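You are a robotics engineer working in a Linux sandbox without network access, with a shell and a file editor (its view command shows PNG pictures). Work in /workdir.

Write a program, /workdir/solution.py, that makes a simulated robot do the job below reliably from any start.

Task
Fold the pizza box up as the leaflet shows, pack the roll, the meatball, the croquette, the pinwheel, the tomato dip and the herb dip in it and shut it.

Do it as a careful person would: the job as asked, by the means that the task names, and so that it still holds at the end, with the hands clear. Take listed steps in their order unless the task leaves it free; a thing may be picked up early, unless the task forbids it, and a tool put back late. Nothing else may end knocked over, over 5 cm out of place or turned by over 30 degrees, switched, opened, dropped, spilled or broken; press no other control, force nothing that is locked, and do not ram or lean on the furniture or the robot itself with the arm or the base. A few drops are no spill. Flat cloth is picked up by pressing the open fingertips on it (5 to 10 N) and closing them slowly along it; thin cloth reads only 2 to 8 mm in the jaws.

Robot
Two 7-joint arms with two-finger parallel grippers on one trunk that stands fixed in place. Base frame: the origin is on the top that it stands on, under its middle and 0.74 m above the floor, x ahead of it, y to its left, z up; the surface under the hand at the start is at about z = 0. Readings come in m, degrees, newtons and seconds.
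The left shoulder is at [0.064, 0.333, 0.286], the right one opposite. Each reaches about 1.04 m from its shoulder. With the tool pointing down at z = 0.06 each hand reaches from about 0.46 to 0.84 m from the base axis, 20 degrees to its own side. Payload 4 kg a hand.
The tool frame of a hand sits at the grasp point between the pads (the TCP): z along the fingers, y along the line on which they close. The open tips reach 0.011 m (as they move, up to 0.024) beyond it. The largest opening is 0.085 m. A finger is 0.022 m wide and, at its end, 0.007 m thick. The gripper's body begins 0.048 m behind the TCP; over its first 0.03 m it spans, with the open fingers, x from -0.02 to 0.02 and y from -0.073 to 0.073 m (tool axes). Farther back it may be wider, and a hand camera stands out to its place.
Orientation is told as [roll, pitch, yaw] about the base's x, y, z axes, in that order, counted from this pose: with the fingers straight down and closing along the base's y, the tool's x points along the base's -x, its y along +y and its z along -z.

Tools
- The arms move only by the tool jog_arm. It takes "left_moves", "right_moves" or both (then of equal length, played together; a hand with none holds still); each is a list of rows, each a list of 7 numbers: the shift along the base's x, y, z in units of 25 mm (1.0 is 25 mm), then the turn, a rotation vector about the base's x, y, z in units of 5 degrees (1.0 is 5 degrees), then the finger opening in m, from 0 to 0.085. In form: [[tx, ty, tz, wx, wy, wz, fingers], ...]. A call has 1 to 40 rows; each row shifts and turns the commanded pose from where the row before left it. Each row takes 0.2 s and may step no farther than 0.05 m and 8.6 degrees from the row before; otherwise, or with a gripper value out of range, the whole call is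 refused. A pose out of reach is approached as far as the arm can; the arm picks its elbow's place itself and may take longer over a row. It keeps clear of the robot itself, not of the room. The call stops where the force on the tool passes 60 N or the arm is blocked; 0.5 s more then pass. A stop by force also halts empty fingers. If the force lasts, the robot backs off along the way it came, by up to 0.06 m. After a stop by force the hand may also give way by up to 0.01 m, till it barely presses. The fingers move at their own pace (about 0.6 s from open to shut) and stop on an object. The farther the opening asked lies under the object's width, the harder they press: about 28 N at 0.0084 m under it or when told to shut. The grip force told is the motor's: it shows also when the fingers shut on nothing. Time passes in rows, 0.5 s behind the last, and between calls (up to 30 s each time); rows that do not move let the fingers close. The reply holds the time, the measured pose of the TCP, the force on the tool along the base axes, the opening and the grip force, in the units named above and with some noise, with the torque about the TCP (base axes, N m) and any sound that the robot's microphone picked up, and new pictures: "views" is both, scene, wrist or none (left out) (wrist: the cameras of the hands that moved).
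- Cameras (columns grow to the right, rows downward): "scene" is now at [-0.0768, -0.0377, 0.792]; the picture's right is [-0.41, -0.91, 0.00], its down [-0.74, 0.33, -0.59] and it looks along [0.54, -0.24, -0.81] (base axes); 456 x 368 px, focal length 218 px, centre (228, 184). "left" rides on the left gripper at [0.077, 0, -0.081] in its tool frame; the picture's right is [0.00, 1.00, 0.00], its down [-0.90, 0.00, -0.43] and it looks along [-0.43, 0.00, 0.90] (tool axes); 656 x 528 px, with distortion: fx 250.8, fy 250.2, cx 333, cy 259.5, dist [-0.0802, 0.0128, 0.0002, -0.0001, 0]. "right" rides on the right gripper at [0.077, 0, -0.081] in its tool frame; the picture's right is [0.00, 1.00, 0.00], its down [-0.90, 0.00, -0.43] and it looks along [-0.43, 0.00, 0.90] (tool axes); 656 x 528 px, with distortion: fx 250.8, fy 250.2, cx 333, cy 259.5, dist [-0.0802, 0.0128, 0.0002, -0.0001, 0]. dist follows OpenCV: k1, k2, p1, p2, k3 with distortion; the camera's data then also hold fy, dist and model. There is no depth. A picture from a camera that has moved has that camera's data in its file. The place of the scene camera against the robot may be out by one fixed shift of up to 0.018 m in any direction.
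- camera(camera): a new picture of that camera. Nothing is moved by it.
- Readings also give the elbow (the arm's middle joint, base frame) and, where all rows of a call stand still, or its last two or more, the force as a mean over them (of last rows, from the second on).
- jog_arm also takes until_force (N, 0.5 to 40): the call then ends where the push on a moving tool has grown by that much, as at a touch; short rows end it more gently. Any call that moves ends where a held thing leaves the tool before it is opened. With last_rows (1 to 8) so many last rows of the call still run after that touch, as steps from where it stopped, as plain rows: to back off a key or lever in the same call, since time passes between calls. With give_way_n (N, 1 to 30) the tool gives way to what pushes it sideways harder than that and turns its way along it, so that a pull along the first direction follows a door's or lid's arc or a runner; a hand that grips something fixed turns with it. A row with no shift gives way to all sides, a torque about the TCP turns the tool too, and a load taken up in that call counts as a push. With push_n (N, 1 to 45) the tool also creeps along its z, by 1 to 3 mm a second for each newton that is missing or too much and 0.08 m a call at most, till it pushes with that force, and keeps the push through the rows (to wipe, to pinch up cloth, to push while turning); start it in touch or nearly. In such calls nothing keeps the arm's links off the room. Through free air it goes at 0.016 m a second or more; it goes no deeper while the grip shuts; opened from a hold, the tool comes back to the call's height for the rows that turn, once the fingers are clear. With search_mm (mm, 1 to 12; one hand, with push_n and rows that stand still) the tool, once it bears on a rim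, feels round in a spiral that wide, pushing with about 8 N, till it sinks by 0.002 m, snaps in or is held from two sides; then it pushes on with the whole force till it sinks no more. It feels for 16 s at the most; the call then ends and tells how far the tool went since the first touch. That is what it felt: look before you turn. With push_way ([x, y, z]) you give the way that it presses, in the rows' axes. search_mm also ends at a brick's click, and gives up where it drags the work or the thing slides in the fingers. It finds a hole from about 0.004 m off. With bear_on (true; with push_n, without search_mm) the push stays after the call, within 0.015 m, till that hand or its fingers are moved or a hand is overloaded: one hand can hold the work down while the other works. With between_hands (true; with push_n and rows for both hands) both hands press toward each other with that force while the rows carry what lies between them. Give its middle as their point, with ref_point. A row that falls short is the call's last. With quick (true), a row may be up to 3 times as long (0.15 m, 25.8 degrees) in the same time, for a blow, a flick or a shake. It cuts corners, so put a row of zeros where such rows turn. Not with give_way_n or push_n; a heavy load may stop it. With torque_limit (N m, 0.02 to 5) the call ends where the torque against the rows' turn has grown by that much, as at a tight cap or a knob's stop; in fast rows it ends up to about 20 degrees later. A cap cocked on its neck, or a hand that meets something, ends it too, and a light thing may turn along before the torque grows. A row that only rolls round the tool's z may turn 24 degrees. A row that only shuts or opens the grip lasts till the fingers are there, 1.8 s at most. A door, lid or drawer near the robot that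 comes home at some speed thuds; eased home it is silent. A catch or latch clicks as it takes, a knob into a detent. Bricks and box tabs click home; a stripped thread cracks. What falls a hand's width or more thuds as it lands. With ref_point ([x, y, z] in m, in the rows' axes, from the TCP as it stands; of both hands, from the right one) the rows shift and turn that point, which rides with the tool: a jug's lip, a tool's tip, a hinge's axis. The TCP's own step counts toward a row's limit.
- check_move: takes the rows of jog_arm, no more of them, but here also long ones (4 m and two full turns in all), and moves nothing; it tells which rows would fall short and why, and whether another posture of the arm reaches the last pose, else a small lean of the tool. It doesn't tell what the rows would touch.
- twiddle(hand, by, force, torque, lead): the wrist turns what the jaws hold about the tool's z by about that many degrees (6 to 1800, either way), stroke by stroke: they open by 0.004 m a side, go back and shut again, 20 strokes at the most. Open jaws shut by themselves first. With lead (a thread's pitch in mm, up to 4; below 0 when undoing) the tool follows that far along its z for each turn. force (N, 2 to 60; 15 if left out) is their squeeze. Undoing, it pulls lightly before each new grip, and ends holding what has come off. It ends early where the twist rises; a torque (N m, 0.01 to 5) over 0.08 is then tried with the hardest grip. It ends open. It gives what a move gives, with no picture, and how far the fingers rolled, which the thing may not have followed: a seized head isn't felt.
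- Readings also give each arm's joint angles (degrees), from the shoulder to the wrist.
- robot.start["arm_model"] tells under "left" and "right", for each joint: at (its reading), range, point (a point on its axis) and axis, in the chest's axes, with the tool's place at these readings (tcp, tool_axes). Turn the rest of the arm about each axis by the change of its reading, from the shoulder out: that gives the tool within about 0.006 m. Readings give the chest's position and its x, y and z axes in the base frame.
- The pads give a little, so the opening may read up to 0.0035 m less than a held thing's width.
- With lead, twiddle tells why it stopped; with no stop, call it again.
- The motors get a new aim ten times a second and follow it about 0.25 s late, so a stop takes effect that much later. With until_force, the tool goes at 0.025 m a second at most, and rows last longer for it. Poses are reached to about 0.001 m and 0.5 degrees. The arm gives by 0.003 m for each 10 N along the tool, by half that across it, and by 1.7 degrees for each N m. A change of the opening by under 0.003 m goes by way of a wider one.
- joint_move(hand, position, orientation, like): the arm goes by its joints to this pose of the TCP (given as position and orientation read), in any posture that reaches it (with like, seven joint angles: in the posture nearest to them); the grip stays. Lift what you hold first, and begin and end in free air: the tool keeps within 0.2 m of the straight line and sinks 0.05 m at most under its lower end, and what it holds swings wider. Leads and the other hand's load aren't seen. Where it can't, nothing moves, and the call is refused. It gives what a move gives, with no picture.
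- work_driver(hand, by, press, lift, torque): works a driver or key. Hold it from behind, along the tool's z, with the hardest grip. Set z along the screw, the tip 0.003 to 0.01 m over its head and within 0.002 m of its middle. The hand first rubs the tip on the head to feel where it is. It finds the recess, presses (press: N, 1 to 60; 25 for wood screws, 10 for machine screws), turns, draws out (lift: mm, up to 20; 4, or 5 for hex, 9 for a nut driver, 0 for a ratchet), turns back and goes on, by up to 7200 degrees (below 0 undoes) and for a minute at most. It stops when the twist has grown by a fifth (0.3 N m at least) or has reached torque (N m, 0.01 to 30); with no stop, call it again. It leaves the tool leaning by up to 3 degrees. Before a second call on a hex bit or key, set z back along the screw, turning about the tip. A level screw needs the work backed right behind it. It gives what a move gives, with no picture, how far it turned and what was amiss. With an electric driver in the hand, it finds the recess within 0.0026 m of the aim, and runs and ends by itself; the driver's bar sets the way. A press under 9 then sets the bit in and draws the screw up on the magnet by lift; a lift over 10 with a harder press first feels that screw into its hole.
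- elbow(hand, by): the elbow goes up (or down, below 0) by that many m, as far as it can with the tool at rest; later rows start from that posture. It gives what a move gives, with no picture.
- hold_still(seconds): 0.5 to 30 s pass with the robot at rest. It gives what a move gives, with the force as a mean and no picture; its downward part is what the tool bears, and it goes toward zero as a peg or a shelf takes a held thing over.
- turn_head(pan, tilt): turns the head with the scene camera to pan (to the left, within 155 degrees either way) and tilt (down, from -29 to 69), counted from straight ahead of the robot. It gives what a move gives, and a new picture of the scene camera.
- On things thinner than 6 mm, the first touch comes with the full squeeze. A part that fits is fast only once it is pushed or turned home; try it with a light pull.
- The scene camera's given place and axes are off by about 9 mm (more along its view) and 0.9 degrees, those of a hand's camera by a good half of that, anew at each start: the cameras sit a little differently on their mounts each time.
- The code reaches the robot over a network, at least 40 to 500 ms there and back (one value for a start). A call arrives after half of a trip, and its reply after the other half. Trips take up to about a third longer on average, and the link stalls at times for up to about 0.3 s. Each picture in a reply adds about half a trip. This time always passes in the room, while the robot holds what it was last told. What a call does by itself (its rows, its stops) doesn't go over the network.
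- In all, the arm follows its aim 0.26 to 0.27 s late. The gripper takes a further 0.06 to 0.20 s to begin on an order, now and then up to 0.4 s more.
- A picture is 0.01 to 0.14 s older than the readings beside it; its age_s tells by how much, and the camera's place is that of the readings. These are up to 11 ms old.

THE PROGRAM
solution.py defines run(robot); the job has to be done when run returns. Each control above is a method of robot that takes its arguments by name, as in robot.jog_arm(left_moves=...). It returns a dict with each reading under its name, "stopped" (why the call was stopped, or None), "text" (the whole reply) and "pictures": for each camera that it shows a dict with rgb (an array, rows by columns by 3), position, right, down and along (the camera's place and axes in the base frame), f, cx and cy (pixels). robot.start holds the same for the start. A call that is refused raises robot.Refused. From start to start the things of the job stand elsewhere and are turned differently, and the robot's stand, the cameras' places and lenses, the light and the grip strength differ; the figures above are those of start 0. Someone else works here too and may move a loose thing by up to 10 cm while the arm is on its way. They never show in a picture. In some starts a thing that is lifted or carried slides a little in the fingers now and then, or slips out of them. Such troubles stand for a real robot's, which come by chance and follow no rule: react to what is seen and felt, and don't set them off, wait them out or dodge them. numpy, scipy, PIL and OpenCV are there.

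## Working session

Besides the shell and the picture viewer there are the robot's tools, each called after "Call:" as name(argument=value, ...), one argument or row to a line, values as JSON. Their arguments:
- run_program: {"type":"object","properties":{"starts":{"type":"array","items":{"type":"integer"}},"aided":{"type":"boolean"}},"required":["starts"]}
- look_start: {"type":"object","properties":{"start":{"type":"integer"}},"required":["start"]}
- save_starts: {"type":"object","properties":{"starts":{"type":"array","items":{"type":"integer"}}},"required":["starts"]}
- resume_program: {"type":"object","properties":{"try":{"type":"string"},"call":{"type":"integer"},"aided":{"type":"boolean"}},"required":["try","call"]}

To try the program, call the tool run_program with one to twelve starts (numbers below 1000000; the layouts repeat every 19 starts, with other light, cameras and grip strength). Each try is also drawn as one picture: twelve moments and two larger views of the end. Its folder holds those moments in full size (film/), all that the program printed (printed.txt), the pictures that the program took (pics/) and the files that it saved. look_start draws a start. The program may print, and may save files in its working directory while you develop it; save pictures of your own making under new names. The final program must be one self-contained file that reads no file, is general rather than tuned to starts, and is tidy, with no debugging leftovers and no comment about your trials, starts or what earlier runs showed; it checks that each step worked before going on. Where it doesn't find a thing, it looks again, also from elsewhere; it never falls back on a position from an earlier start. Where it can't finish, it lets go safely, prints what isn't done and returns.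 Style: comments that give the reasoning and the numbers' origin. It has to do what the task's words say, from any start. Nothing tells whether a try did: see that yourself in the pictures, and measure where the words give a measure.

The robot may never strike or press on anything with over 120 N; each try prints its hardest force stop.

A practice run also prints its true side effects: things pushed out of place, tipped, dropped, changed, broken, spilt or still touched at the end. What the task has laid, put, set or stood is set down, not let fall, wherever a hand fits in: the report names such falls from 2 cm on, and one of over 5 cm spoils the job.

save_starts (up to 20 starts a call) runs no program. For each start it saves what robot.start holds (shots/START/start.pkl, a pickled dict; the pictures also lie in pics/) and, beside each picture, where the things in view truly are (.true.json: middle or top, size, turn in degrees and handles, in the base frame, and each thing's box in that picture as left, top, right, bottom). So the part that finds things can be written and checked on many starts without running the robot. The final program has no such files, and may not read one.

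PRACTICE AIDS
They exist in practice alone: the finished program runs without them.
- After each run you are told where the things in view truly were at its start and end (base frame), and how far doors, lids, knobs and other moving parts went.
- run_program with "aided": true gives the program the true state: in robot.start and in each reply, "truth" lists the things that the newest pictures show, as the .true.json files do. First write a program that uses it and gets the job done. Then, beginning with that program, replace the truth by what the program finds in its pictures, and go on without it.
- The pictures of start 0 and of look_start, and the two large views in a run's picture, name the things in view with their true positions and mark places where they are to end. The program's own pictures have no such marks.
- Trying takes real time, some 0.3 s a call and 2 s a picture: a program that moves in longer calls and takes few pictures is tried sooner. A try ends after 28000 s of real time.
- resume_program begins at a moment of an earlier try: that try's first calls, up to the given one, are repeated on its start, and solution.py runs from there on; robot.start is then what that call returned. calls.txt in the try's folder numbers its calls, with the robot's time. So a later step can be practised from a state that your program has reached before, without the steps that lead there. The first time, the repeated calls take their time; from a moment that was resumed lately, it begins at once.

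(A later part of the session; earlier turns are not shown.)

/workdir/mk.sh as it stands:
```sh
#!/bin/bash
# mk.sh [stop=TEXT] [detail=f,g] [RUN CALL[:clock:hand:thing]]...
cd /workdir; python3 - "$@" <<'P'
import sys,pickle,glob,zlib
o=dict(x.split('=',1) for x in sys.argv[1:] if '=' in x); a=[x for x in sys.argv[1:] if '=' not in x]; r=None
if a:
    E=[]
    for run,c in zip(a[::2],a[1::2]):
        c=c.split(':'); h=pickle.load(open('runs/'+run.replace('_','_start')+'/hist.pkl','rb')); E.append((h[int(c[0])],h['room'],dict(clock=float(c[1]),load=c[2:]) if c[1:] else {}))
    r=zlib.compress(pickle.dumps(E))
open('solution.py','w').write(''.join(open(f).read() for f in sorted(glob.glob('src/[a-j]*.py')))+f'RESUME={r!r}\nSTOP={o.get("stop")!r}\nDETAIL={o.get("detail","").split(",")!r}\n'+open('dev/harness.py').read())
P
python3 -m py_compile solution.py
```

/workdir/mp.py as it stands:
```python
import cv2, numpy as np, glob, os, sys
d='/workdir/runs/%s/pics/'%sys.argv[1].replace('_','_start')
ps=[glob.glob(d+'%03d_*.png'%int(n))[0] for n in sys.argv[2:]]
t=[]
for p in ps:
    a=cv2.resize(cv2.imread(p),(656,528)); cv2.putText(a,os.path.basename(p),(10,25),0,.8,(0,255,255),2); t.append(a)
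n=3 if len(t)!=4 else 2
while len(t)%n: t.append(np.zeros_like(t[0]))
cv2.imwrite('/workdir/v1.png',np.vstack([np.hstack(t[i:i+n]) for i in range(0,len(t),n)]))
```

```bash
cd /workdir && ./lg 088_314 362 419 all; for d in runs/088_start3* runs/089_start3*; do echo $d; grep -B1 "lock_front" $d/log.txt | grep '^L' | cut -c1-140; done; cat dev/harness.py | head -90
```

```text
L#364 (298,-132,168.1) met95/95/95/96 err[-0.3 0.2] -0.1 FW=26(28) WT=28(31) IW=9(2)
== raise the front wall at call 364
.#365 708s approach l[0.3 -110.8 99.7] w0.1 F[-0.1 0.1 -0.3] H42 
.#366 709s approach l[-0.3 -111. 129.7] JM[33 23 0 121 -52 37 22]
.#367 713s approach l[-0.4 -179.2 134.4] JM[47 22 1 109 0 49 -34]
.#368 714s approach l[-0.6 -166.6 100.1] JM[48 27 1 110 0 44 -36]
L#371 (298,-132,168.1) met96/96 err[-0.2 0.4] -0.2 IW=9(1)
.#372 717s lock_front l[-0.1 -165.8 25.] w0.1 F[0.2 -1.3 0.3] H41 
.#373 720s lock_front l[-0. -138.7 35.3] w0.1 F[0. -1. 0.5] H42 
.#374 722s lock_front l[1.1 -117.6 57.6] w0.1 F[-0.3 -0.5 0.1] H42 
-#375 726s lock_front l[1.3 -84.6 62.2] w0.1 F[2.6 -1. 0.1] H41 
-#376 728s lock_front l[0.4 -67.7 59.9] w0.1 F[0.4 -0.3 2.3] H41 
-#377 730s lock_front l[0.4 -59. 51.5] w0.1 F[0.1 -4.5 3.4] H42 
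-#378 732s lock_front l[-0.1 -47.8 43.2] w0.1 F[0.1 -1.9 4.4] H42 
-#379 734s lock_front l[0.1 -40.7 34.2] w0.1 F[0.5 -1.3 3.7] H41 
-#380 736s lock_front l[-0.2 -41.8 26.4] w0.1 F[-0.1 -0.1 6.2] H41 
-#381 739s lock_front l[-0.4 -46. 19.] w0.1 F[0.6 2.8 8.] H41 
-#382 741s lock_front l[-0.3 -50.5 16.] w0.1 F[0.7 5.5 5.3] H42 
-#383 743s lock_front l[0.2 -43.7 23.7] w0.1 F[-1.2 1. 2.] H42 
.#384 746s lock_front l[0.4 -48.3 67.] w0.1 F[0.5 -0.1 0.] H41 
.#385 750s lock_front l[1. -73.8 96.2] w0.1 F[0.8 -0.2 -0.1] H42 
.#386 752s lock_front l[0.6 -97.5 108.] w70.2 F[0.2 -1.5 -0.8] H40 
L#389 (298,-132,168.2) met96/96/96/96 err[-0.3 0.8] -0.1 FW=51(52) WT=51(57) IW=33(26)
.#390 758s lock_front l[0.1 -97.3 43.7] w70.2 F[0.1 0.1 -0.8] H42 
.#391 760s lock_front l[0.9 -73. 45.6] w70.2 F[-1.2 -0.1 -0.8] H41 
-#392 763s lock_front l[0.8 -49.1 55.4] w70.9 F[0. -2.1 -1.8] H41 
-#393 766s lock_front l[0.3 -63.6 47.3] w36.5 F[0.5 -2.5 0.5] H41 
-#394 768s lock_front l[-0.3 -63.6 39.1] w32.6 F[0.4 -3.6 2.] H42 
!#395 769s lock_front l[-0.5 -67.2 36.3] w30.7 F[-0.4 -1.4 1.8] H4 stopped in row 5 (left hand): the held thing left the tool; the commanded pose is now the measured one
-#396 771s lock_front l[-1.3 -65.5 29.3] w30.4 F[-1.4 -0.1 1.7] r[-41.3 25.1 6.3] w0.0 F[-1.8 4.4 48.] 
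!#397 774s lock_front l[-0.4 -67.4 20.7] w26.6 F[-0.9 -1.3 0.9] H5 stopped in row 7 (left hand): the held thing left the tool; the commanded pose is now the measured one
-#398 775s lock_front l[-0.3 -67.6 20.6] w25.0 F[0.3 -0.4 1.7] r[-41.4 25.1 6.1] w0.0 F[-0.7 3.4 46.2] 
!#399 776s lock_front l[-0.5 -68.1 18.1] w39.4 F[-0.4 1.3 2.] H6 stopped in row 4 (left hand): the held thing left the tool; the commanded pose is now the measured one
-#400 778s lock_front l[-0.5 -70.1 14.8] w24.8 F[-0.2 -1.8 7.1] r[-41.7 25. 6.2] w0.0 F[-1. 1.5 47.2] 
-#401 780s lock_front l[-0.5 -70.1 13.] w24.8 F[-0.3 -1.2 6.7] H47 
!#402 782s lock_front l[0.1 -70.5 10.3] w24.8 F[0.5 -0.2 -0.2] H6 stopped in row 4 (left hand): the held thing left the tool; the commanded pose is now the measured one
-#403 783s lock_front l[-0. -70.2 10.] w25.6 F[1.7 -4.6 7.] r[-41.7 25. 6.4] w0.0 F[-2.3 1.7 47.3] 
-#404 785s lock_front l[0. -72.1 9.8] w22.4 F[1.3 -1.7 -1.2] H47 
-#405 787s lock_front l[-0.3 -73.1 9.8] w20.2 F[2.6 0.3 -6.5] H48 
-#406 789s lock_front l[-0.3 -78.1 11.] w9.1 F[0.7 -4.9 -5.2] H47 
-#407 791s lock_front l[-0.2 -78. 10.9] w9.1 F[1.5 -6.4 4.7] H48 
-#408 793s lock_front l[-0.4 -77.8 10.8] w9.1 F[3.6 -7.3 10.7] H47 
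-#409 796s lock_front l[-0.4 -77.8 10.3] w9.7 F[3.2 -8.4 13.3] H48 
!#410 798s lock_front l[-1.1 -77.5 7.1] w10.2 F[1.2 -6. 6.] H47 heard: click, click
.#411 801s lock_front l[-0.1 -75.3 3.9] w28.4 F[-0.6 0.4 0.8] H47 
.#412 804s lock_front l[-0.1 -73.8 62.] w0.1 F[-0.1 0.1 0.6] H47 
.#413 806s press l[-0.3 -73.9 43.3] w0.1 F[1.6 -2.3 7.7] H48 
.#414 808s press l[-0.4 -73.9 43.2] w0.1 F[0.7 0.8 13.1] H48 
.#415 809s press l[-0.4 -73.4 42.8] w0.1 F[0.5 -0.2 17.] H48 
.#416 811s rise l[1.1 -75. 100.5] w0.1 F[-0.1 0.5 0.3] H48 
L#419 (298,-129,168.0) met93/93/94/66 err[-0.2 0.5] 0.0 FW=89(89) WT=62(84) IW=84(95) LS=89(89) LFE=84(90) RS=89(89) RFE=89
== roll the front wall over and lock it at call 419
runs/088_start305
L#374 (362,-116,172.2) met96/97 err[-0.   0.6] 0.2
L#392 (362,-116,172.2) met97/97/97/97 err[-0.5  1.3] -0.0 FW=51(52) WT=49(58) IW=36(26)
runs/088_start308
L#453 (345,221,8.2) met96/97 err[1.1 0.2] -0.1
L#471 (345,220,8.1) met96/96/96/96 err[ 0.5 -0.5] -0.2 FW=52(52) WT=52(57) IW=28(24)
runs/088_start309
L#362 (353,-96,157.3) met97/97 err[-0.  -0.1] 0.4 IW=11(1) LBE=90(91)
L#380 (353,-96,157.3) met97/97/97/97 err[-0.1  0.7] 0.3 FW=53(52) WT=50(57) IW=32(26)
runs/088_start310
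L#390 (358,-119,172.5) met98/98 err[-0.5  0.5] 0.1
L#408 (358,-119,172.5) met98/98/98/98 err[-0.5  0.6] 0.1 FW=51(52) WT=49(57) IW=34(25)
runs/088_start312
L#401 (248,45,44.7) met96/96 err[0.2 0.2] -0.1
L#419 (248,45,44.7) met96/96/96/84 err[0.5 0.2] -0.1 FW=52(53) WT=58(56) IW=25(27)
runs/088_start313
L#374 (355,-120,170.0) met98/98 err[-0.8  0.5] 0.1
L#392 (355,-120,170.2) met97/97/97/97 err[-0.5  0.7] 0.0 FW=51(52) WT=50(57) IW=34(26)
runs/088_start314
L#371 (298,-132,168.1) met96/96 err[-0.2  0.4] -0.2 IW=9(1)
L#389 (298,-132,168.2) met96/96/96/96 err[-0.3  0.8] -0.1 FW=51(52) WT=51(57) IW=33(26)
runs/088_start315
L#343 (442,-210,151.9) met96/96 err[-0.4  0.8] 0.0 IW=9(1)
L#361 (442,-210,152.0) met98/97/98/98 err[0.1 0.9] 0.2 FW=52(52) WT=52(56) IW=26(22)
runs/089_start300
runs/089_start301
runs/089_start302
runs/089_start303
runs/089_start304
runs/089_start306
# ---- development harness
import pickle, sys, time, zlib
np.set_printoptions(precision=1,suppress=True,linewidth=200)
_log=open('log.txt','w'); _pics=open('views.pkl','wb')
def note(*a): print(*[round(float(x),1) if isinstance(x,(float,np.floating)) else x for x in a],file=_log,flush=True)
class Spy:
    def __init__(s,robot): s.r=robot; s.start=robot.start; s.Refused=robot.Refused; s.n=0; s.job=None; s.seen={}; s.recent=[]
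    def __getattr__(s,name):
        def call(**kw):
            s.n+=1
            try: r=getattr(s.r,name)(**kw)
            except s.Refused as e:
                note(f'#{s.n} REFUSED',name,e); raise
            if name in('jog_arm','joint_move'):
                j=s.job; j.arms.reply=r; f=sys._getframe(1)
                while f.f_locals.get('self') is j.arms: f=f.f_back
                B=j.box; t=f'#{s.n} {r["clock"]:.0f}s {f.f_code.co_name} '
                quiet=True
                for h in HANDS:
                    if h+'_moves' in kw or kw.get('hand')==h:
                        m=j.arms.measured(h); F=B.R.T@j.arms.force(h)
                        t+=f'{h[0]}{B.local(m.tip)} '+(f'w{m.w:.1f} F{F} ' if name=='jog_arm' else f'JM{np.round(j.arms.joints(h)).astype(int)}')
                        quiet&=norm(F)<2 or f.f_code.co_name=='press'
                    elif j.holder==h and name=='jog_arm': t+=f'H{norm(j.arms.force(h)):.0f} '
                ex=[l[:140] for l in r['text'].split('\n') if not l.startswith(('left_','right_','clock','chest','head','stops so')) and 'joints allow' not in l]
                note(('!' if ex else '.' if quiet else '-')+t,*ex)
            for c,p in (r.get('pictures') or {}).items():
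                s.seen.update({t['name']:t for t in r.get('truth') or []}); s.recent.append(s.n)
                pickle.dump(dict(n=s.n,name=c,cam=dict(p,rgb=cv2.imencode('.jpg',p['rgb'][...,::-1],[1,96,cv2.IMWRITE_JPEG_SAMPLING_FACTOR,cv2.IMWRITE_JPEG_SAMPLING_FACTOR_444])[1]),truth=r.get('truth'),reply={k:v for k,v in s.job.arms.reply.items() if k not in('pictures','truth')}),_pics); _pics.flush()
            return r
        return call
def true_box(seen):
    b=seen.get('pizza box')
    if not b: return None
    P=[(vec(0,-1.75),b['centre'])]+[(vec(*v),seen['pizza box '+n][k]) for n,k,v in (('inside','top',(0,0)),('left side','pivot',(-96.5,-1.75)),('right side','pivot',(96.5,-1.75)),('front wall','pivot',(0,-78.2)),('back wall','pivot',(0,74.7))) if 'pizza box '+n in seen]
    a=np.array([p[0] for p in P]);c=np.array([p[1][:2] for p in P])*1000
    ys=b['yaw']+np.linspace(-.5,.5,21); e=[np.var(c-a@turn(Z,y)[:2,:2].T,0).sum()+.1*(y-b['yaw'])**2 for y in ys]; y=ys[np.argmin(e)]
    return Box((c-a@turn(Z,y)[:2,:2].T).mean(0),y,{k[10:].replace('lid ',''):v['now'] for k,v in seen.items() if k.startswith('pizza box') and 'now' in v})
def _ab(n): return ''.join(x[0] for x in n.split()).upper()
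_fit=fit_box; _fits=[]
def fit_box(*a,**k):
    r=_fit(*a,**k); _fits.append(r); return r
_look=Worker.look; _last={}
def look(self,expected=None,*a,**k):
    s=self.robot; s.seen={}; s.recent=[]; _fits.clear(); before=self.box
    try: return _look(self,expected,*a,**k)
    finally:
        b=self.box; T=true_box(s.seen)
        pickle.dump(dict(look=s.n,views=list(s.recent),before=(before.origin,before.yaw,before.folds),expected=expected,fixed=self.fixed,args=(a,k),mounts={c:vars(m) for c,m in self.mounts.items()},after=(b.origin,b.yaw,b.folds)),_pics); _pics.flush()
        t=f'L#{s.n} ({b.origin[0]:.0f},{b.origin[1]:.0f},{b.yaw:.1f}) met'+'/'.join(f'{f[1]*100:.0f}' for f in _fits)
        if T: t+=f' err{T.local(b.origin)[:2]} {wrap(b.yaw-T.yaw):.1f}'
        for n in CREASES:
            tr=T.folds[n] if T and any(q[10:].replace('lid ','')==n for q in s.seen) else None
            if abs(b.folds[n]-_last.get(n,0))>5 or n in (expected or {}) or (tr is not None and abs(tr-b.folds[n])>7): _last[n]=b.folds[n]; t+=f' {_ab(n)}={b.folds[n]:.0f}'+('' if tr is None else f'({tr:.0f})')
        note(t)
Worker.look=look
def _tn(self,r):
    S=self.robot.seen
    note(f'T#{self.robot.n}',*[f"{n[:3]}({f.origin[0]:.0f},{f.origin[1]:.0f})"+(f"e{norm((f.origin-np.array(S[n]['centre'])*1000)[:2]):.1f}"+(f"y{(f.yaw-S[n]['yaw']+90)%180-90:.0f}" if n=='croquette' else '')+(f" tilt{S[n]['tilt']} z{S[n]['centre'][2]}" if S[n].get('tilt',0)>8 else '') if n in S else '') for n,f in r.items()])
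_find=Worker.find; _spot=Worker.spot
def find(self,*a):
    r=_find(self,*a); _tn(self,r); return r
def spot(self,name,*a,**k):
    self.robot.seen={}; r=_spot(self,name,*a,**k); _tn(self,{name:self.things[name]})
    if not r: note('FAILED spot',name)
    return r
Worker.find=find; Worker.spot=spot
_plan=plan_stations
def plan_stations(*a):
    t=time.process_time(); st=_plan(*a)
    note(f'PLAN {time.process_time()-t:.0f}s',' | '.join(f"({b.origin[0]:.0f},{b.origin[1]:.0f},{b.yaw:.0f}) {len(ss)}" for b,w,ss in st)); return st
_trace=Arms.trace
def trace(self,hand,poses,*a,**k):
    if sys._getframe(1).f_code.co_name not in DETAIL: return _trace(self,hand,poses,*a,**k)
    for p in poses:
        _trace(self,hand,[p],*a,**k); s=self.robot; s.seen={}
        for c in HANDS: s.camera(camera=c)
        F={k[10:].replace('lid ',''):v['now'] for k,v in s.seen.items() if k.startswith('pizza box') and 'now' in v}
        note('  ',*[f'{_ab(n)}={v:.0f}' for n,v in F.items() if abs(v-_last.get('t'+n,0))>1.5]); _last.update({'t'+n:v for n,v in F.items() if abs(v-_last.get('t'+n,0))>1.5})
Arms.trace=trace
_hist={}
def mark(j,name):
    note(f'== {name} at call {j.robot.n}')
    P=lambda f:(f.origin,f.yaw)
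    if 'room' not in _hist: _hist['room']=(j.room.table,j.room.free.clip(-99,99).astype(np.int8),j.room.heights.astype(np.int16))
    _hist[j.robot.n]=dict(n=j.robot.n,box=(*P(j.box),j.box.folds),things={k:P(f) for k,f in j.things.items()},mounts={c:dict(vars(m)) for c,m in j.mounts.items()},told={h:tuple(p) for h,p in j.arms.told.items()},plain=dict(packed=list(j.packed),fixed=j.fixed,done=list(j.done),holder=j.holder,hover=j.hover))
    pickle.dump(_hist,open('hist.pkl','wb'))
def _wrap(name,label):
    f=getattr(Job,name)
    def g(self,*a):
```

```bash
cd /workdir && sed -n 90,150p dev/harness.py | cut -c1-220; ./mk.sh "stop=roll the front" detail=creep
```

```text
    def g(self,*a):
        n=self.robot.n
        try: r=f(self,*a)
        except Failed as e: note(f'FAILED #{self.robot.n}',label(*a),':',e); raise (SystemError('stop') if STOP and STOP in label(*a) else e)
        if self.robot.n>n: mark(self,label(*a))
        if STOP and STOP in label(*a): raise SystemError('stop')
        return r
    setattr(Job,name,g)
def _restore(j):
    d,room,extra=min(pickle.loads(zlib.decompress(RESUME)),key=lambda e:norm(e[2].get('clock',0)-vec(j.robot.start['clock']))); j.robot.n=d['n']; j.box=Box(*d['box']); j.things={k:Frame(*f) for k,f in d['things'].items()
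    for c,m in d['mounts'].items(): vars(j.mounts.setdefault(c,Mount(c))).update(m)
    j.arms.told={h:Pose(*p) for h,p in d['told'].items()}; vars(j).update(d['plain'])
    j.room.table=room[0]; j.room.free=room[1].astype(float); j.room.heights=room[2]; j.room.set_heights(room[2])
    if extra.get('load'):
        j.arms.told={h:j.arms.measured(h) for h in HANDS}; j.arms.load=(*extra['load'],None); j.recover()
if RESUME: Job.survey=_restore
_wrap('do',lambda s:s.name); _wrap('survey',lambda:'survey'); _wrap('clear_way',lambda s:'cleared'); _wrap('move_box',lambda g:'moved')
def run(robot):
    import traceback, resource
    spy=Spy(robot); j=spy.job=Job(spy)
    try: j.work(); note('DONE')
    except Exception as e: note('EXC',repr(e),[f'{f.name}:{f.lineno}' for f in traceback.extract_tb(e.__traceback__)][1:])
    try: j.let_go()
    except Exception as e: note('EXC2',repr(e))
    note('END',f'{j.arms.reply["clock"]:.0f}s cpu {time.process_time():.0f} mem {resource.getrusage(0).ru_maxrss//1024}')
_both=Arms.trace_both
def trace_both(self,routes,*a,**k):
    if sys._getframe(1).f_code.co_name+'2' not in DETAIL: return _both(self,routes,*a,**k)
    for i in range(len(routes['left'])):
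        _both(self,{h:[r[i]] for h,r in routes.items()},*a,**k); s=self.robot; s.seen={}
        for c in HANDS+('scene',): s.camera(camera=c)
        T=true_box(s.seen); B=s.job.box
        if T: note('  ',B.local(T.origin)[:2],wrap(T.yaw-B.yaw),*[f'{_ab(n)}={T.folds[n]:.0f}' for n in ['back wall','lid']+WINGS])
Arms.trace_both=trace_both
```

Call:
run_program(
  starts=[316,297],
  aided=true,
)

```text
start 316: the program ran to its end; ended at 840 s after 492 calls; force stops 0; side effects: none; picture: runs/093_start316/film.png
truly, at the start (base frame, m): pizza box middle [0.216, 0.422, 0.002], turned -86.0 degrees; roll middle [0.143, 0.63, 0.019], turned -59.0 degrees; pizza box inside top [0.218, 0.422, 0.003], turned -86.0 degrees; meatball middle [0.201, 0.673, 0.019], turned -59.0 degrees; croquette middle [0.095, 0.695, 0.017], turned -59.0 degrees; pinwheel middle [0.153, 0.737, 0.014], turned -59.0 degrees; tomato dip middle [0.065, 0.16, 0.015], turned 136.0 degrees; herb dip middle [0.161, 0.19, 0.015], turned 155.0 degrees; baking tray middle [0.148, 0.684, 0.006], turned 36.0 degrees; pin wheel middle [0.28, -0.01, 0.006], turned 145.0 degrees; pin wheel middle [0.28, -0.1, 0.006], turned 134.0 degrees; pin wheel middle [0.19, -0.01, 0.006], turned 123.0 degrees; pizza box left front ear middle [0.11, 0.531, 0.002], turned to 0.0 degrees (shut 90.0, open 0.0); pin wheel middle [0.19, -0.1, 0.006], turned 112.0 degrees; pizza box left side middle [0.208, 0.538, 0.002], turned to 0.0 degrees (shut 90.0, open 0.0); dough docker leaflet middle [0.499, -0.26, 0.133], turned -90.0 degrees
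truly, at the end (base frame, m): pizza box middle [0.402, 0.309, 0.002], turned -170.0 degrees; roll middle [0.143, 0.63, 0.019], turned -59.0 degrees; pizza box inside top [0.402, 0.308, 0.003], turned -170.0 degrees; meatball middle [0.201, 0.673, 0.019], turned -59.0 degrees; croquette middle [0.095, 0.695, 0.017], turned -59.0 degrees; pinwheel middle [0.153, 0.737, 0.014], turned -59.0 degrees; tomato dip middle [0.065, 0.16, 0.015], turned 136.0 degrees; herb dip middle [0.131, 0.111, 0.015], turned -130.0 degrees; pizza box wall top middle [0.39, 0.382, 0.042], turned to 84.5 degrees (shut 90.0, open 0.0); pizza box inner wall middle [0.39, 0.378, 0.023], turned to 94.4 degrees (shut 90.0, open 0.0); pizza box front wall middle [0.389, 0.385, 0.022], turned to 89.3 degrees (shut 90.0, open 0.0); pizza box right back ear middle [0.342, 0.225, 0.021], turned to 91.4 degrees (shut 90.0, open 0.0); pizza box right side middle [0.307, 0.293, 0.022], turned to 90.9 degrees (shut 90.0, open 0.0); pizza box back wall middle [0.418, 0.214, 0.002], turned to 0.2 degrees (shut 90.0, open 0.0); pizza box left side middle [0.498, 0.326, 0.022], turned to 88.6 degrees (shut 90.0, open 0.0); pizza box left back ear middle [0.487, 0.25, 0.022], turned to 90.1 degrees (shut 90.0, open 0.0)
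truly, parts that move: pizza box left front ear turns from 90 (shut) to 0 (open) degrees: 0 at the start, -75.5 to 171.7 on the way, 89.5 at the end; pizza box left side turns from 90 (shut) to 0 (open) degrees: 0 at the start, 0 to 159.8 on the way, 88.6 at the end; pizza box back wall turns from 90 (shut) to 0 (open) degrees: -0 at the start, -0 to 2.4 on the way, 0.2 at the end; pizza box lid turns from 90 (shut) to 0 (open) degrees: 0 at the start, -0.3 to 0 on the way, -0.3 at the end; pizza box right back ear turns from 90 (shut) to 0 (open) degrees: 0 at the start, -76.9 to 172 on the way, 91.4 at the end; pizza box right lid wing turns from 90 (shut) to 0 (open) degrees: 0 at the start, 0 to 0 on the way, 0 at the end; pizza box right side turns from 90 (shut) to 0 (open) degrees: 0 at the start, -0.1 to 160.2 on the way, 90.9 at the end; pizza box left back ear turns from 90 (shut) to 0 (open) degrees: 0 at the start, -75.5 to 171.1 on the way, 90.1 at the end

start 297: the program ran to its end; ended at 820 s after 486 calls; force stops 0; side effects: none; picture: runs/093_start297/film.png
truly, at the start (base frame, m): pizza box middle [0.216, 0.422, 0.002], turned -86.0 degrees; roll middle [0.143, 0.63, 0.019], turned -59.0 degrees; pizza box inside top [0.218, 0.422, 0.003], turned -86.0 degrees; meatball middle [0.201, 0.673, 0.019], turned -59.0 degrees; croquette middle [0.095, 0.695, 0.017], turned -59.0 degrees; pinwheel middle [0.153, 0.737, 0.014], turned -59.0 degrees; tomato dip middle [0.065, 0.16, 0.015], turned 136.0 degrees; herb dip middle [0.161, 0.19, 0.015], turned 155.0 degrees; pin wheel middle [0.28, -0.01, 0.006], turned 145.0 degrees; baking tray middle [0.148, 0.684, 0.006], turned 36.0 degrees; pin wheel middle [0.28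, -0.1, 0.006], turned 134.0 degrees; pizza box left front ear middle [0.11, 0.531, 0.002], turned to 0.0 degrees (shut 90.0, open 0.0); pin wheel middle [0.19, -0.01, 0.006], turned 123.0 degrees; pizza box left side middle [0.208, 0.538, 0.002], turned to 0.0 degrees (shut 90.0, open 0.0); pin wheel middle [0.19, -0.1, 0.006], turned 112.0 degrees; dough docker leaflet middle [0.499, -0.26, 0.133], turned -90.0 degrees
truly, at the end (base frame, m): pizza box middle [0.403, 0.309, 0.002], turned -171.0 degrees; roll middle [0.143, 0.63, 0.019], turned -59.0 degrees; pizza box inside top [0.404, 0.307, 0.003], turned -171.0 degrees; meatball middle [0.201, 0.673, 0.019], turned -59.0 degrees; croquette middle [0.095, 0.695, 0.017], turned -59.0 degrees; pinwheel middle [0.153, 0.737, 0.014], turned -59.0 degrees; tomato dip middle [0.065, 0.16, 0.015], turned 136.0 degrees; herb dip middle [0.289, -0.18, 0.015], turned -160.0 degrees; pizza box wall top middle [0.392, 0.382, 0.042], turned to 86.0 degrees (shut 90.0, open 0.0); pizza box inner wall middle [0.393, 0.378, 0.022], turned to 92.9 degrees (shut 90.0, open 0.0); pizza box front wall middle [0.392, 0.385, 0.022], turned to 89.3 degrees (shut 90.0, open 0.0); pizza box right side middle [0.308, 0.295, 0.022], turned to 91.6 degrees (shut 90.0, open 0.0); pizza box right back ear middle [0.342, 0.226, 0.021], turned to 91.3 degrees (shut 90.0, open 0.0); pizza box back wall middle [0.418, 0.213, 0.002], turned to 0.3 degrees (shut 90.0, open 0.0); pizza box left side middle [0.498, 0.323, 0.022], turned to 91.5 degrees (shut 90.0, open 0.0); pizza box left back ear middle [0.487, 0.248, 0.021], turned to 90.7 degrees (shut 90.0, open 0.0)
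truly, parts that move: pizza box left front ear turns from 90 (shut) to 0 (open) degrees: 0 at the start, -78.9 to 172 on the way, 89.5 at the end; pizza box left side turns from 90 (shut) to 0 (open) degrees: 0 at the start, 0 to 160.8 on the way, 91.5 at the end; pizza box back wall turns from 90 (shut) to 0 (open) degrees: -0 at the start, -0 to 0.7 on the way, 0.3 at the end; pizza box lid turns from 90 (shut) to 0 (open) degrees: 0 at the start, -0.3 to 0 on the way, -0.3 at the end; pizza box right back ear turns from 90 (shut) to 0 (open) degrees: 0 at the start, -78.9 to 172 on the way, 91.3 at the end; pizza box right lid wing turns from 90 (shut) to 0 (open) degrees: 0 at the start, 0 to 0.1 on the way, 0 at the end; pizza box left back ear turns from 90 (shut) to 0 (open) degrees: 0 at the start, -78.9 to 171.9 on the way, 90.7 at the end; pizza box left lid wing turns from 90 (shut) to 0 (open) degrees: 0 at the start, 0 to 0.1 on the way, 0 at the end
```

```bash
cd /workdir && for r in 316 297; do awk '/== raise the front wall/{f=1} f' runs/093_start$r/log.txt | sed 's/  */ /g; s/\[ /[/g; s/ \]/]/g; s/lock_front//; s/stopped in row \([0-9]*\).*left the tool.*/LEFT\1/; s/ r\[.*//' | awk '/^L#/{c++} c>=2' | awk '{if($0~/^ /)printf "%s",$0; else printf "\n%s",$0}' | cut -c1-150 | head -34; done; ls runs/092_start316/pics | head -5
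```

```text
L#417 (400,306,-170.2) met98/98/98/73 err[0.9 -0.8] -0.1 FW=54(52) WT=62(58) IW=24(28)
.#418 765s  l[0.4 -97.9 43.8] w69.9 F[-0.2 0.1 0.6] H34  LBE=90 LS=88
.#421 768s  l[0.7 -73.4 45.9] w69.9 F[-0.2 -0.5 0.7] H33  
-#424 772s  l[-0.9 -50.2 55.9] w70.8 F[-1. -2. -1.] H34  FW=86
-#427 775s  l[-0.6 -64.7 48.] w36.7 F[1.3 -2. 0.9] H34  
-#430 778s  l[-0.1 -65. 39.1] w33.5 F[-2.2 0.2 1.7] H34  WT=68 IW=30
-#433 782s  l[-0.1 -65.8 32.8] w43.9 F[-1.3 -0.3 1.9] H33  WT=81 IW=39 FW=84
!#436 783s  l[0. -68. 26.5] w25.6 F[0.1 -0.6 -0.2] H3 LEFT3
!#437 785s  l[-0.2 -67.5 22.9] w25.3 F[0.2 0.6 1.9]
-#438 788s  l[-0.3 -67.7 21.2] w25.3 F[0.1 -0.2 2.6] WT=96 IW=47 FW=89 LS=90
-#441 790s  l[0.5 -67.9 13.3] w25.1 F[-0.4 1.3 4.7] H34  IW=52
-#444 793s  l[0.3 -68. 10.8] w25.1 F[-0.7 1.6 3.8] H35  IW=54
-#447 795s  l[0.2 -69.5 10.6] w22.0 F[0.6 5.4 1.6] H34  IW=60
-#450 798s  l[0.3 -70.4 10.8] w21.3 F[0.4 7.4 -2.9] H35  WT=93 IW=66
-#453 800s  l[1.4 -72.1 11.1] w20.1 F[-0.3 4.5 -6.6] H33  WT=89 IW=72
-#456 803s  l[1.6 -74. 12.6] w16.3 F[2.1 1.6 -9.4] H34  WT=78 IW=89
-#459 805s  l[0.8 -74.1 14.6] w15.3 F[3. -0.9 -10.7] H35  WT=75 IW=94
-#462 808s  l[0.5 -74.2 16.2] w13.8 F[2.1 0.3 -12.3] H36  WT=73 IW=99 BW=2
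-#465 810s  l[-0.2 -75.6 17.5] w9.4 F[-0.1 -1.6 -13.4] H36  WT=70 IW=110
-#468 813s  l[-0.5 -76.2 12.] w9.3 F[0.9 -4.1 -6.6] H34  WT=72 IW=108 BW=0
-#471 815s  l[-0.5 -76.1 12.] w9.3 F[0.1 -4. 1.6] H35  
-#474 818s  l[-0.5 -76.1 12.] w9.3 F[0.2 -3.7 1.3] H34  
-#477 820s  l[-0.6 -75.8 11.9] w10.1 F[0.5 -2.7 1.9] H34  WT=75 IW=104 LS=88
.#480 823s  l[0.3 -74.7 10.8] w28.1 F[0. 0.2 0.6] H34  WT=77 IW=102
.#483 826s  l[0. -75.1 62.5] w0.0 F[-0.6 -0.9 -0.2] H34 
!#484 829s press l[1.1 -74. 43.1] w0.0 F[3.3 0.1 11.4] H33 heard: click, click
.#485 830s press l[1. -74. 43.] w0.0 F[1.3 0.4 13.7] H34 
.#486 832s press l[1.1 -73.9 42.7] w0.0 F[1. 0.3 18.7] H35 
.#487 834s rise l[2.4 -74.4 100.7] w0.0 F[0.5 0. 0.2] H34 
L#490 (401,309,-170.2) met92/91/90/55 err[1.3 -1.7] 0.1 FW=93(89) WT=74(84) IW=116(94) LS=89(89) LFE=85 RS=87(91) RFE=86(90)
== roll the front wall over and lock it at call 490
EXC SystemError('stop') ['work:2338', 'g:2450']
-#491 838s rise

L#419 (402,307,-170.7) met91/91/91/75 err[0.6 0.3] 0.1 FW=53(52) WT=55(58) IW=31(27)
.#420 758s  l[0.3 -96.7 43.7] w70.1 F[-0.7 0.4 0.1] H33  
.#423 761s  l[-0.5 -71.5 46.4] w70.1 F[0.5 -1.3 -0.3] H33  
-#426 764s  l[0.5 -49.7 56.1] w70.8 F[-0.1 -3.3 -1.4] H33  FW=88
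-#429 767s  l[-0.3 -63.9 48.] w36.3 F[-0.7 -2.8 1.4] H33  RFE=91 LFE=91
.#432 770s  l[1.1 -62.9 37.7] w33.5 F[0.4 -1.5 1.1] H33  WT=67 IW=29 FW=90
-#435 772s  l[0.9 -64.3 31.9] w30.0 F[-0.8 -0.9 2.6] H33  WT=80 IW=33
-#438 774s  l[0.4 -67.3 24.] w24.3 F[0.6 -0.6 5.4] H33  WT=97 IW=40
-#441 777s  l[-0.4 -67.3 16.9] w25.0 F[0.1 -1. 5.] H32  IW=48
-#444 779s  l[-0.2 -67.3 15.] w25.0 F[-1.1 -0.8 4.9] H33  IW=49
-#447 781s  l[0.1 -66.9 12.3] w25.1 F[-0. -1.9 6.5] H32  IW=51
-#450 784s  l[0.1 -67.3 8.6] w25.1 F[-0.4 -0.4 6.2] H33  WT=98 IW=54
-#453 786s  l[0.7 -70.2 9.6] w20.6 F[0.2 0.6 -9.2] H34  WT=90 IW=71 LFE=90
-#456 788s  l[0.6 -73.3 11.] w14.1 F[2.1 -2.2 -9.8] H34  WT=72 IW=99
-#459 790s  l[-0.8 -74.7 11.7] w9.6 F[0.7 -3.3 -11.8] H32  WT=71 IW=109
-#462 793s  l[-0.8 -74.9 10.9] w9.6 F[2.9 -2. -0.6] H33  
-#465 795s  l[-0.8 -74.8 10.8] w9.6 F[4. -3.6 10.7] H32  
-#468 798s  l[-0.9 -74.8 10.7] w9.6 F[1.2 -1.9 11.2] H33  WT=73 IW=107
-#471 801s  l[-1. -74.7 6.9] w9.6 F[-0.8 -2.9 -0.4] H32  IW=102 WT=78
.#474 803s  l[-0.3 -73.8 6.7] w27.4 F[-0.1 0.1 0.8] H33  IW=100
.#477 807s  l[-0.7 -73.6 64.7] w0.1 F[-0. -0.1 -0.7] H33 
!#478 809s press l[-0.9 -73.1 43.4] w0.1 F[0.8 -0.2 4.7] H33 heard: click, click
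.#479 811s press l[-0.9 -73.1 43.] w0.1 F[1.5 1.1 13.5] H33 
.#480 812s press l[-0.9 -73. 42.6] w0.1 F[0.9 -0.5 18.8] H32 
.#481 814s rise l[-0.5 -72. 103.5] w0.1 F[1. -0.8 -0.5] H33 
L#484 (404,307,-171.4) met93/94/90/90 err[0.1 -0.] -0.0 FW=89(89) WT=80(86) IW=76(93) LS=92(92) LFE=89 RS=91(92) RFE=89
== roll the front wall over and lock it at call 484
EXC SystemError('stop') ['work:2338', 'g:2450']
.#485 818s rise
.#486 820s rise
END 820s cpu 72 mem 353
000_left.json
000_left.png
000_right.json
000_right.png
000_scene.json
```

```bash
cd /workdir && grep -n "def play" -A48 src/b_arms.py | cut -d- -f2-; grep -n "def recover" -A60 src/j_job.py | cut -d- -f2-
```

```text
148:    def play(self, paths):
        """Go through equally long paths of one pose a row."""
        while any(paths.values()):
            aims = dict(self.told)
            stopped = self.send({hand: path[:40] for hand, path in paths.items()})
            if not stopped:
                paths = {hand: path[40:] for hand, path in paths.items()}
            elif "left the tool" in stopped and not self.load:
                # Card that both fingers touch counts as held, so leaving it ends the call. Go on from there,
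                # and let a hand that was pressing take up its push again.
                done = int(re.search(r"row (\d+)", stopped + " row 40").group(1))
                rest = {hand: paths[hand][min(done, len(paths[hand]) - 1):] if hand in paths else [aims[hand]]
                        for hand in HANDS}
                count = max(map(len, rest.values()))
                paths = {hand: [blend(self.told[hand], path[0], t)._replace(w=path[0].w) for t in (.25, .5, .75)]
                         + path + path[-1:] * (count - len(path) + 1) for hand, path in rest.items()}
            else:
                raise (Blocked if "out of reach" in stopped else Failed)("a move was stopped: %s" % stopped)

    def move(self, hand, *poses, pace=25.0, rest=0):
        """Straight lines that start and end gently, at up to `pace` mm a row."""
        path, last = [], self.told[hand]
        for pose in poses:
            length, angle = norm(pose.tip - last.tip), norm(turn_between(last.R, pose.R))
            count = int(max(1.5 * length / pace, angle / 5, np.sqrt(length / 1.5), np.sqrt(angle))) + 1
            path += [blend(last, pose, t * t * (3 - 2 * t)) for t in np.arange(1, count + 1) / count]
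            last = pose
        self.play({hand: path + path[-1:] * rest})

    def trace(self, hand, poses, pace=5.0, rest=2):
        """Through the poses at an even pace, for work in contact. Rows at rest give a mean force."""
        self.trace_both({hand: poses}, pace, rest)

    def creep(self, hand, poses):
        """From pose to pose with a pause at each, since creases take a second to yield."""
        for pose in poses:
            self.trace(hand, [pose], rest=5)

    def trace_both(self, routes, pace=5.0, rest=2):
        paths = {hand: [self.told[hand]] for hand in routes}
        for poses in zip(*routes.values()):
            legs = [(path[-1], pose) for path, pose in zip(paths.values(), poses)]
            count = int(max(max(norm(b.tip - a.tip) / pace, norm(turn_between(a.R, b.R)) / 4) for a, b in legs)) + 1
            for path, (a, b) in zip(paths.values(), legs):
                path += [blend(a, b, t) for t in np.arange(1, count + 1) / count]
        self.play({hand: path[1:] + path[-1:] * rest for hand, path in paths.items()})

    def grip(self, hand, w):
        """Set the opening with the TCP at rest; returns the opening reached."""
358:    def recover(self):
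        """After a mishap, let go and see how things stand."""
        arms, load = self.arms, self.arms.load
        if load:
            self.things[load[1]] = Frame(arms.told[load[0]].tip[:2])
        self.let_go()
        self.look(doubt=15, anywhere=True)
        if not load:
            return
        hand, name, _ = load
        arms.grip(hand, OPEN)
        if not self.spot(name, hand):
            self.seek(name, self.things[name].origin)
        spot = self.box.local(self.things[name].origin)[:2]
        beyond_reach = not any(self.usable_grips(name).values())
        if beyond_reach and self.fixed and all(np.abs(spot) < (85, 62)):
            # It has fallen into a corner of the box, and takes the slot that is nearest.
            owner = min(KINDS.keys() - self.packed, key=lambda other: norm(spot - self.slots[other][0]))
            self.slots[owner] = self.slots[name]
            self.packed.append(name)
        elif beyond_reach:
            # The map has only upper bounds for heights. The thing lies in plain view, so all is low around it.
            near = norm(COARSE.points() - self.things[name].origin) < 100
            self.room.set_heights(np.minimum(self.room.heights, np.where(near, 15, TALLEST)))
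        if name in DIPS:
            self.stand_up(name)

    def remaining(self):
        # A dip can be set aside first, to where the hand that is to pack it can take it. The food stays on its tray.
        packing = [packing_step(name, *self.slots[name], dict.fromkeys(HANDS, grips(name)[:1])) if name in DIPS else
                   packing_step(name, *self.slots[name], self.usable_grips(name, box=BLANK), self.things[name].origin)
                   for name in KINDS if name not in self.packed]
        return [rest for rest in ([step for step in group if step.name not in self.done]
                                  for group in self.folding + [packing + self.closing]) if rest]

    def undone(self):
        folding, closing = ([step.name for step in steps if step.name not in self.done]
                            for steps in (sum(self.folding, []), self.closing))
        return folding + ["pack the " + name for name in KINDS if name not in self.packed] + closing

    def work(self):
        """Plan and do what remains; after a mishap let go, look and plan anew."""
        self.survey()
        for mishaps in itertools.count():
            try:
                if mishaps:
                    self.recover()
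                stations = plan_stations(self.arms, self.remaining(), self.box, self.thing_balls(*DIPS))
                self.clear_way(stations)
                for _, way, steps in stations:
                    self.move_box(way[-1])
                    for step in steps:
                        self.do(step)
                return
            except Failed as failure:
                self.tries += 1
                if self.tries > 3 or mishaps > 12:
                    raise
                print("Trying again:", failure)

    def do(self, step):
```

```bash
cd /workdir && python mp.py 092_316 465 466 467 485 486 487 499 500 501; sed -n 466,524p runs/092_start316/calls.txt | tr '\n' ';'; grep -n "def press" -A28 src/i_worker.py | cut -d- -f2-; grep -n "def bear_on" -A22 src/i_worker.py | cut -d- -f2-
```

```text
466 925.1 s jog_arm;467 927.2 s jog_arm;468 929.1 s jog_arm;469 930.8 s jog_arm;470 932.5 s jog_arm;471 934.2 s joint_move;472 934.4 s camera;473 934.6 s camera;474 934.9 s camera;475 937.8 s jog_arm;476 940.7 s jog_arm;477 943.6 s jog_arm;478 946.7 s jog_arm;479 949.2 s jog_arm;480 951.7 s jog_arm;481 954.0 s jog_arm;482 956.3 s jog_arm;483 958.4 s jog_arm;484 960.7 s jog_arm;485 962.9 s jog_arm;486 965.4 s jog_arm;487 968.9 s jog_arm;488 970.6 s jog_arm;489 972.3 s jog_arm;490 973.2 s jog_arm;491 975.5 s jog_arm;492 975.7 s camera;493 976.0 s camera;494 976.3 s camera;495 985.4 s joint_move;496 986.8 s joint_move;497 987.0 s camera;498 987.3 s camera;499 987.5 s camera;500 990.4 s jog_arm;501 992.5 s jog_arm;502 994.4 s jog_arm;503 996.3 s jog_arm;504 998.3 s joint_move;505 998.5 s camera;506 998.8 s camera;507 999.0 s camera;508 1001.8 s jog_arm;509 1004.7 s jog_arm;510 1007.6 s jog_arm;511 1010.7 s jog_arm;512 1013.2 s jog_arm;513 1015.8 s jog_arm;514 1018.0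 s jog_arm;515 1020.4 s jog_arm;516 1022.5 s jog_arm;517 1024.8 s jog_arm;518 1026.9 s jog_arm;519 1029.4 s jog_arm;520 1032.9 s jog_arm;521 1035.1 s jog_arm;522 1036.6 s jog_arm;523 1037.5 s jog_arm;524 1039.8 s jog_arm;177:    def press(self, hand, pose, force):
        """Press straight down at the pose with that force.

        The arm gives by 1 for each 1 to 4.5 N, and as it does it shoves sideways, where it is softer still.
        """
        aim = shifted(pose, -force / 4.5 * Z)
        for _ in range(8):
            self.arms.trace(hand, [aim], pace=4, rest=3)
            excess = self.arms.force(hand) - force * Z
            if norm(excess) < 1.5 + .07 * force:
                break
            aim = shifted(aim, np.clip(excess / vec(2, 2, 2.8), -8, 8))
            if norm(aim.tip - pose.tip) > 31:
                # Any farther from its aim, the arm would count as blocked.
                break
        if excess[2] < -.6 * force:
            raise Failed("the hand met nothing to press on")

    def bear_on(self, hand, local, force):
        """Set a hand on the box at a pose in the box's frame, after a last look, and press."""
        self.approach(hand, self.box.pose(*local))
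        self.look()
        self.arms.move(hand, shifted(self.box.pose(*local), 4 * Z))
        self.press(hand, self.box.pose(*local), force)
        self.holder = hand

    def follow(self, grips, way):
        """The hand and grip that can follow the box farthest along the way, and how many of its places that is."""
        best = []
195:    def bear_on(self, hand, local, force):
        """Set a hand on the box at a pose in the box's frame, after a last look, and press."""
        self.approach(hand, self.box.pose(*local))
        self.look()
        self.arms.move(hand, shifted(self.box.pose(*local), 4 * Z))
        self.press(hand, self.box.pose(*local), force)
        self.holder = hand

    def follow(self, grips, way):
        """The hand and grip that can follow the box farthest along the way, and how many of its places that is."""
        best = []
        for hand, grip in itertools.product(HANDS, grips):
            poses = stack([Frame(place[:2], place[2]).pose(*grip) for place in way])
            eases = np.minimum.accumulate(np.minimum(*(self.arms.ease(hand, raised(poses, z), self.thing_balls())
                                                       for z in (0, HOVER))))
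            count = np.sum(eases > 3)
            merit = min(eases[count - 1], AMPLE) - 100 * (1 + grip.R[2, 2]) - norm(grip.tip - vec(0, 60, 0)) / 30
            best.append((count, merit, hand, grip))
        count, _, hand, grip = max(best, key=lambda entry: entry[:2], default=(0, 0, None, None))
        if count < 2:
            raise Failed("no hand can move the box")
        return hand, grip, count
```

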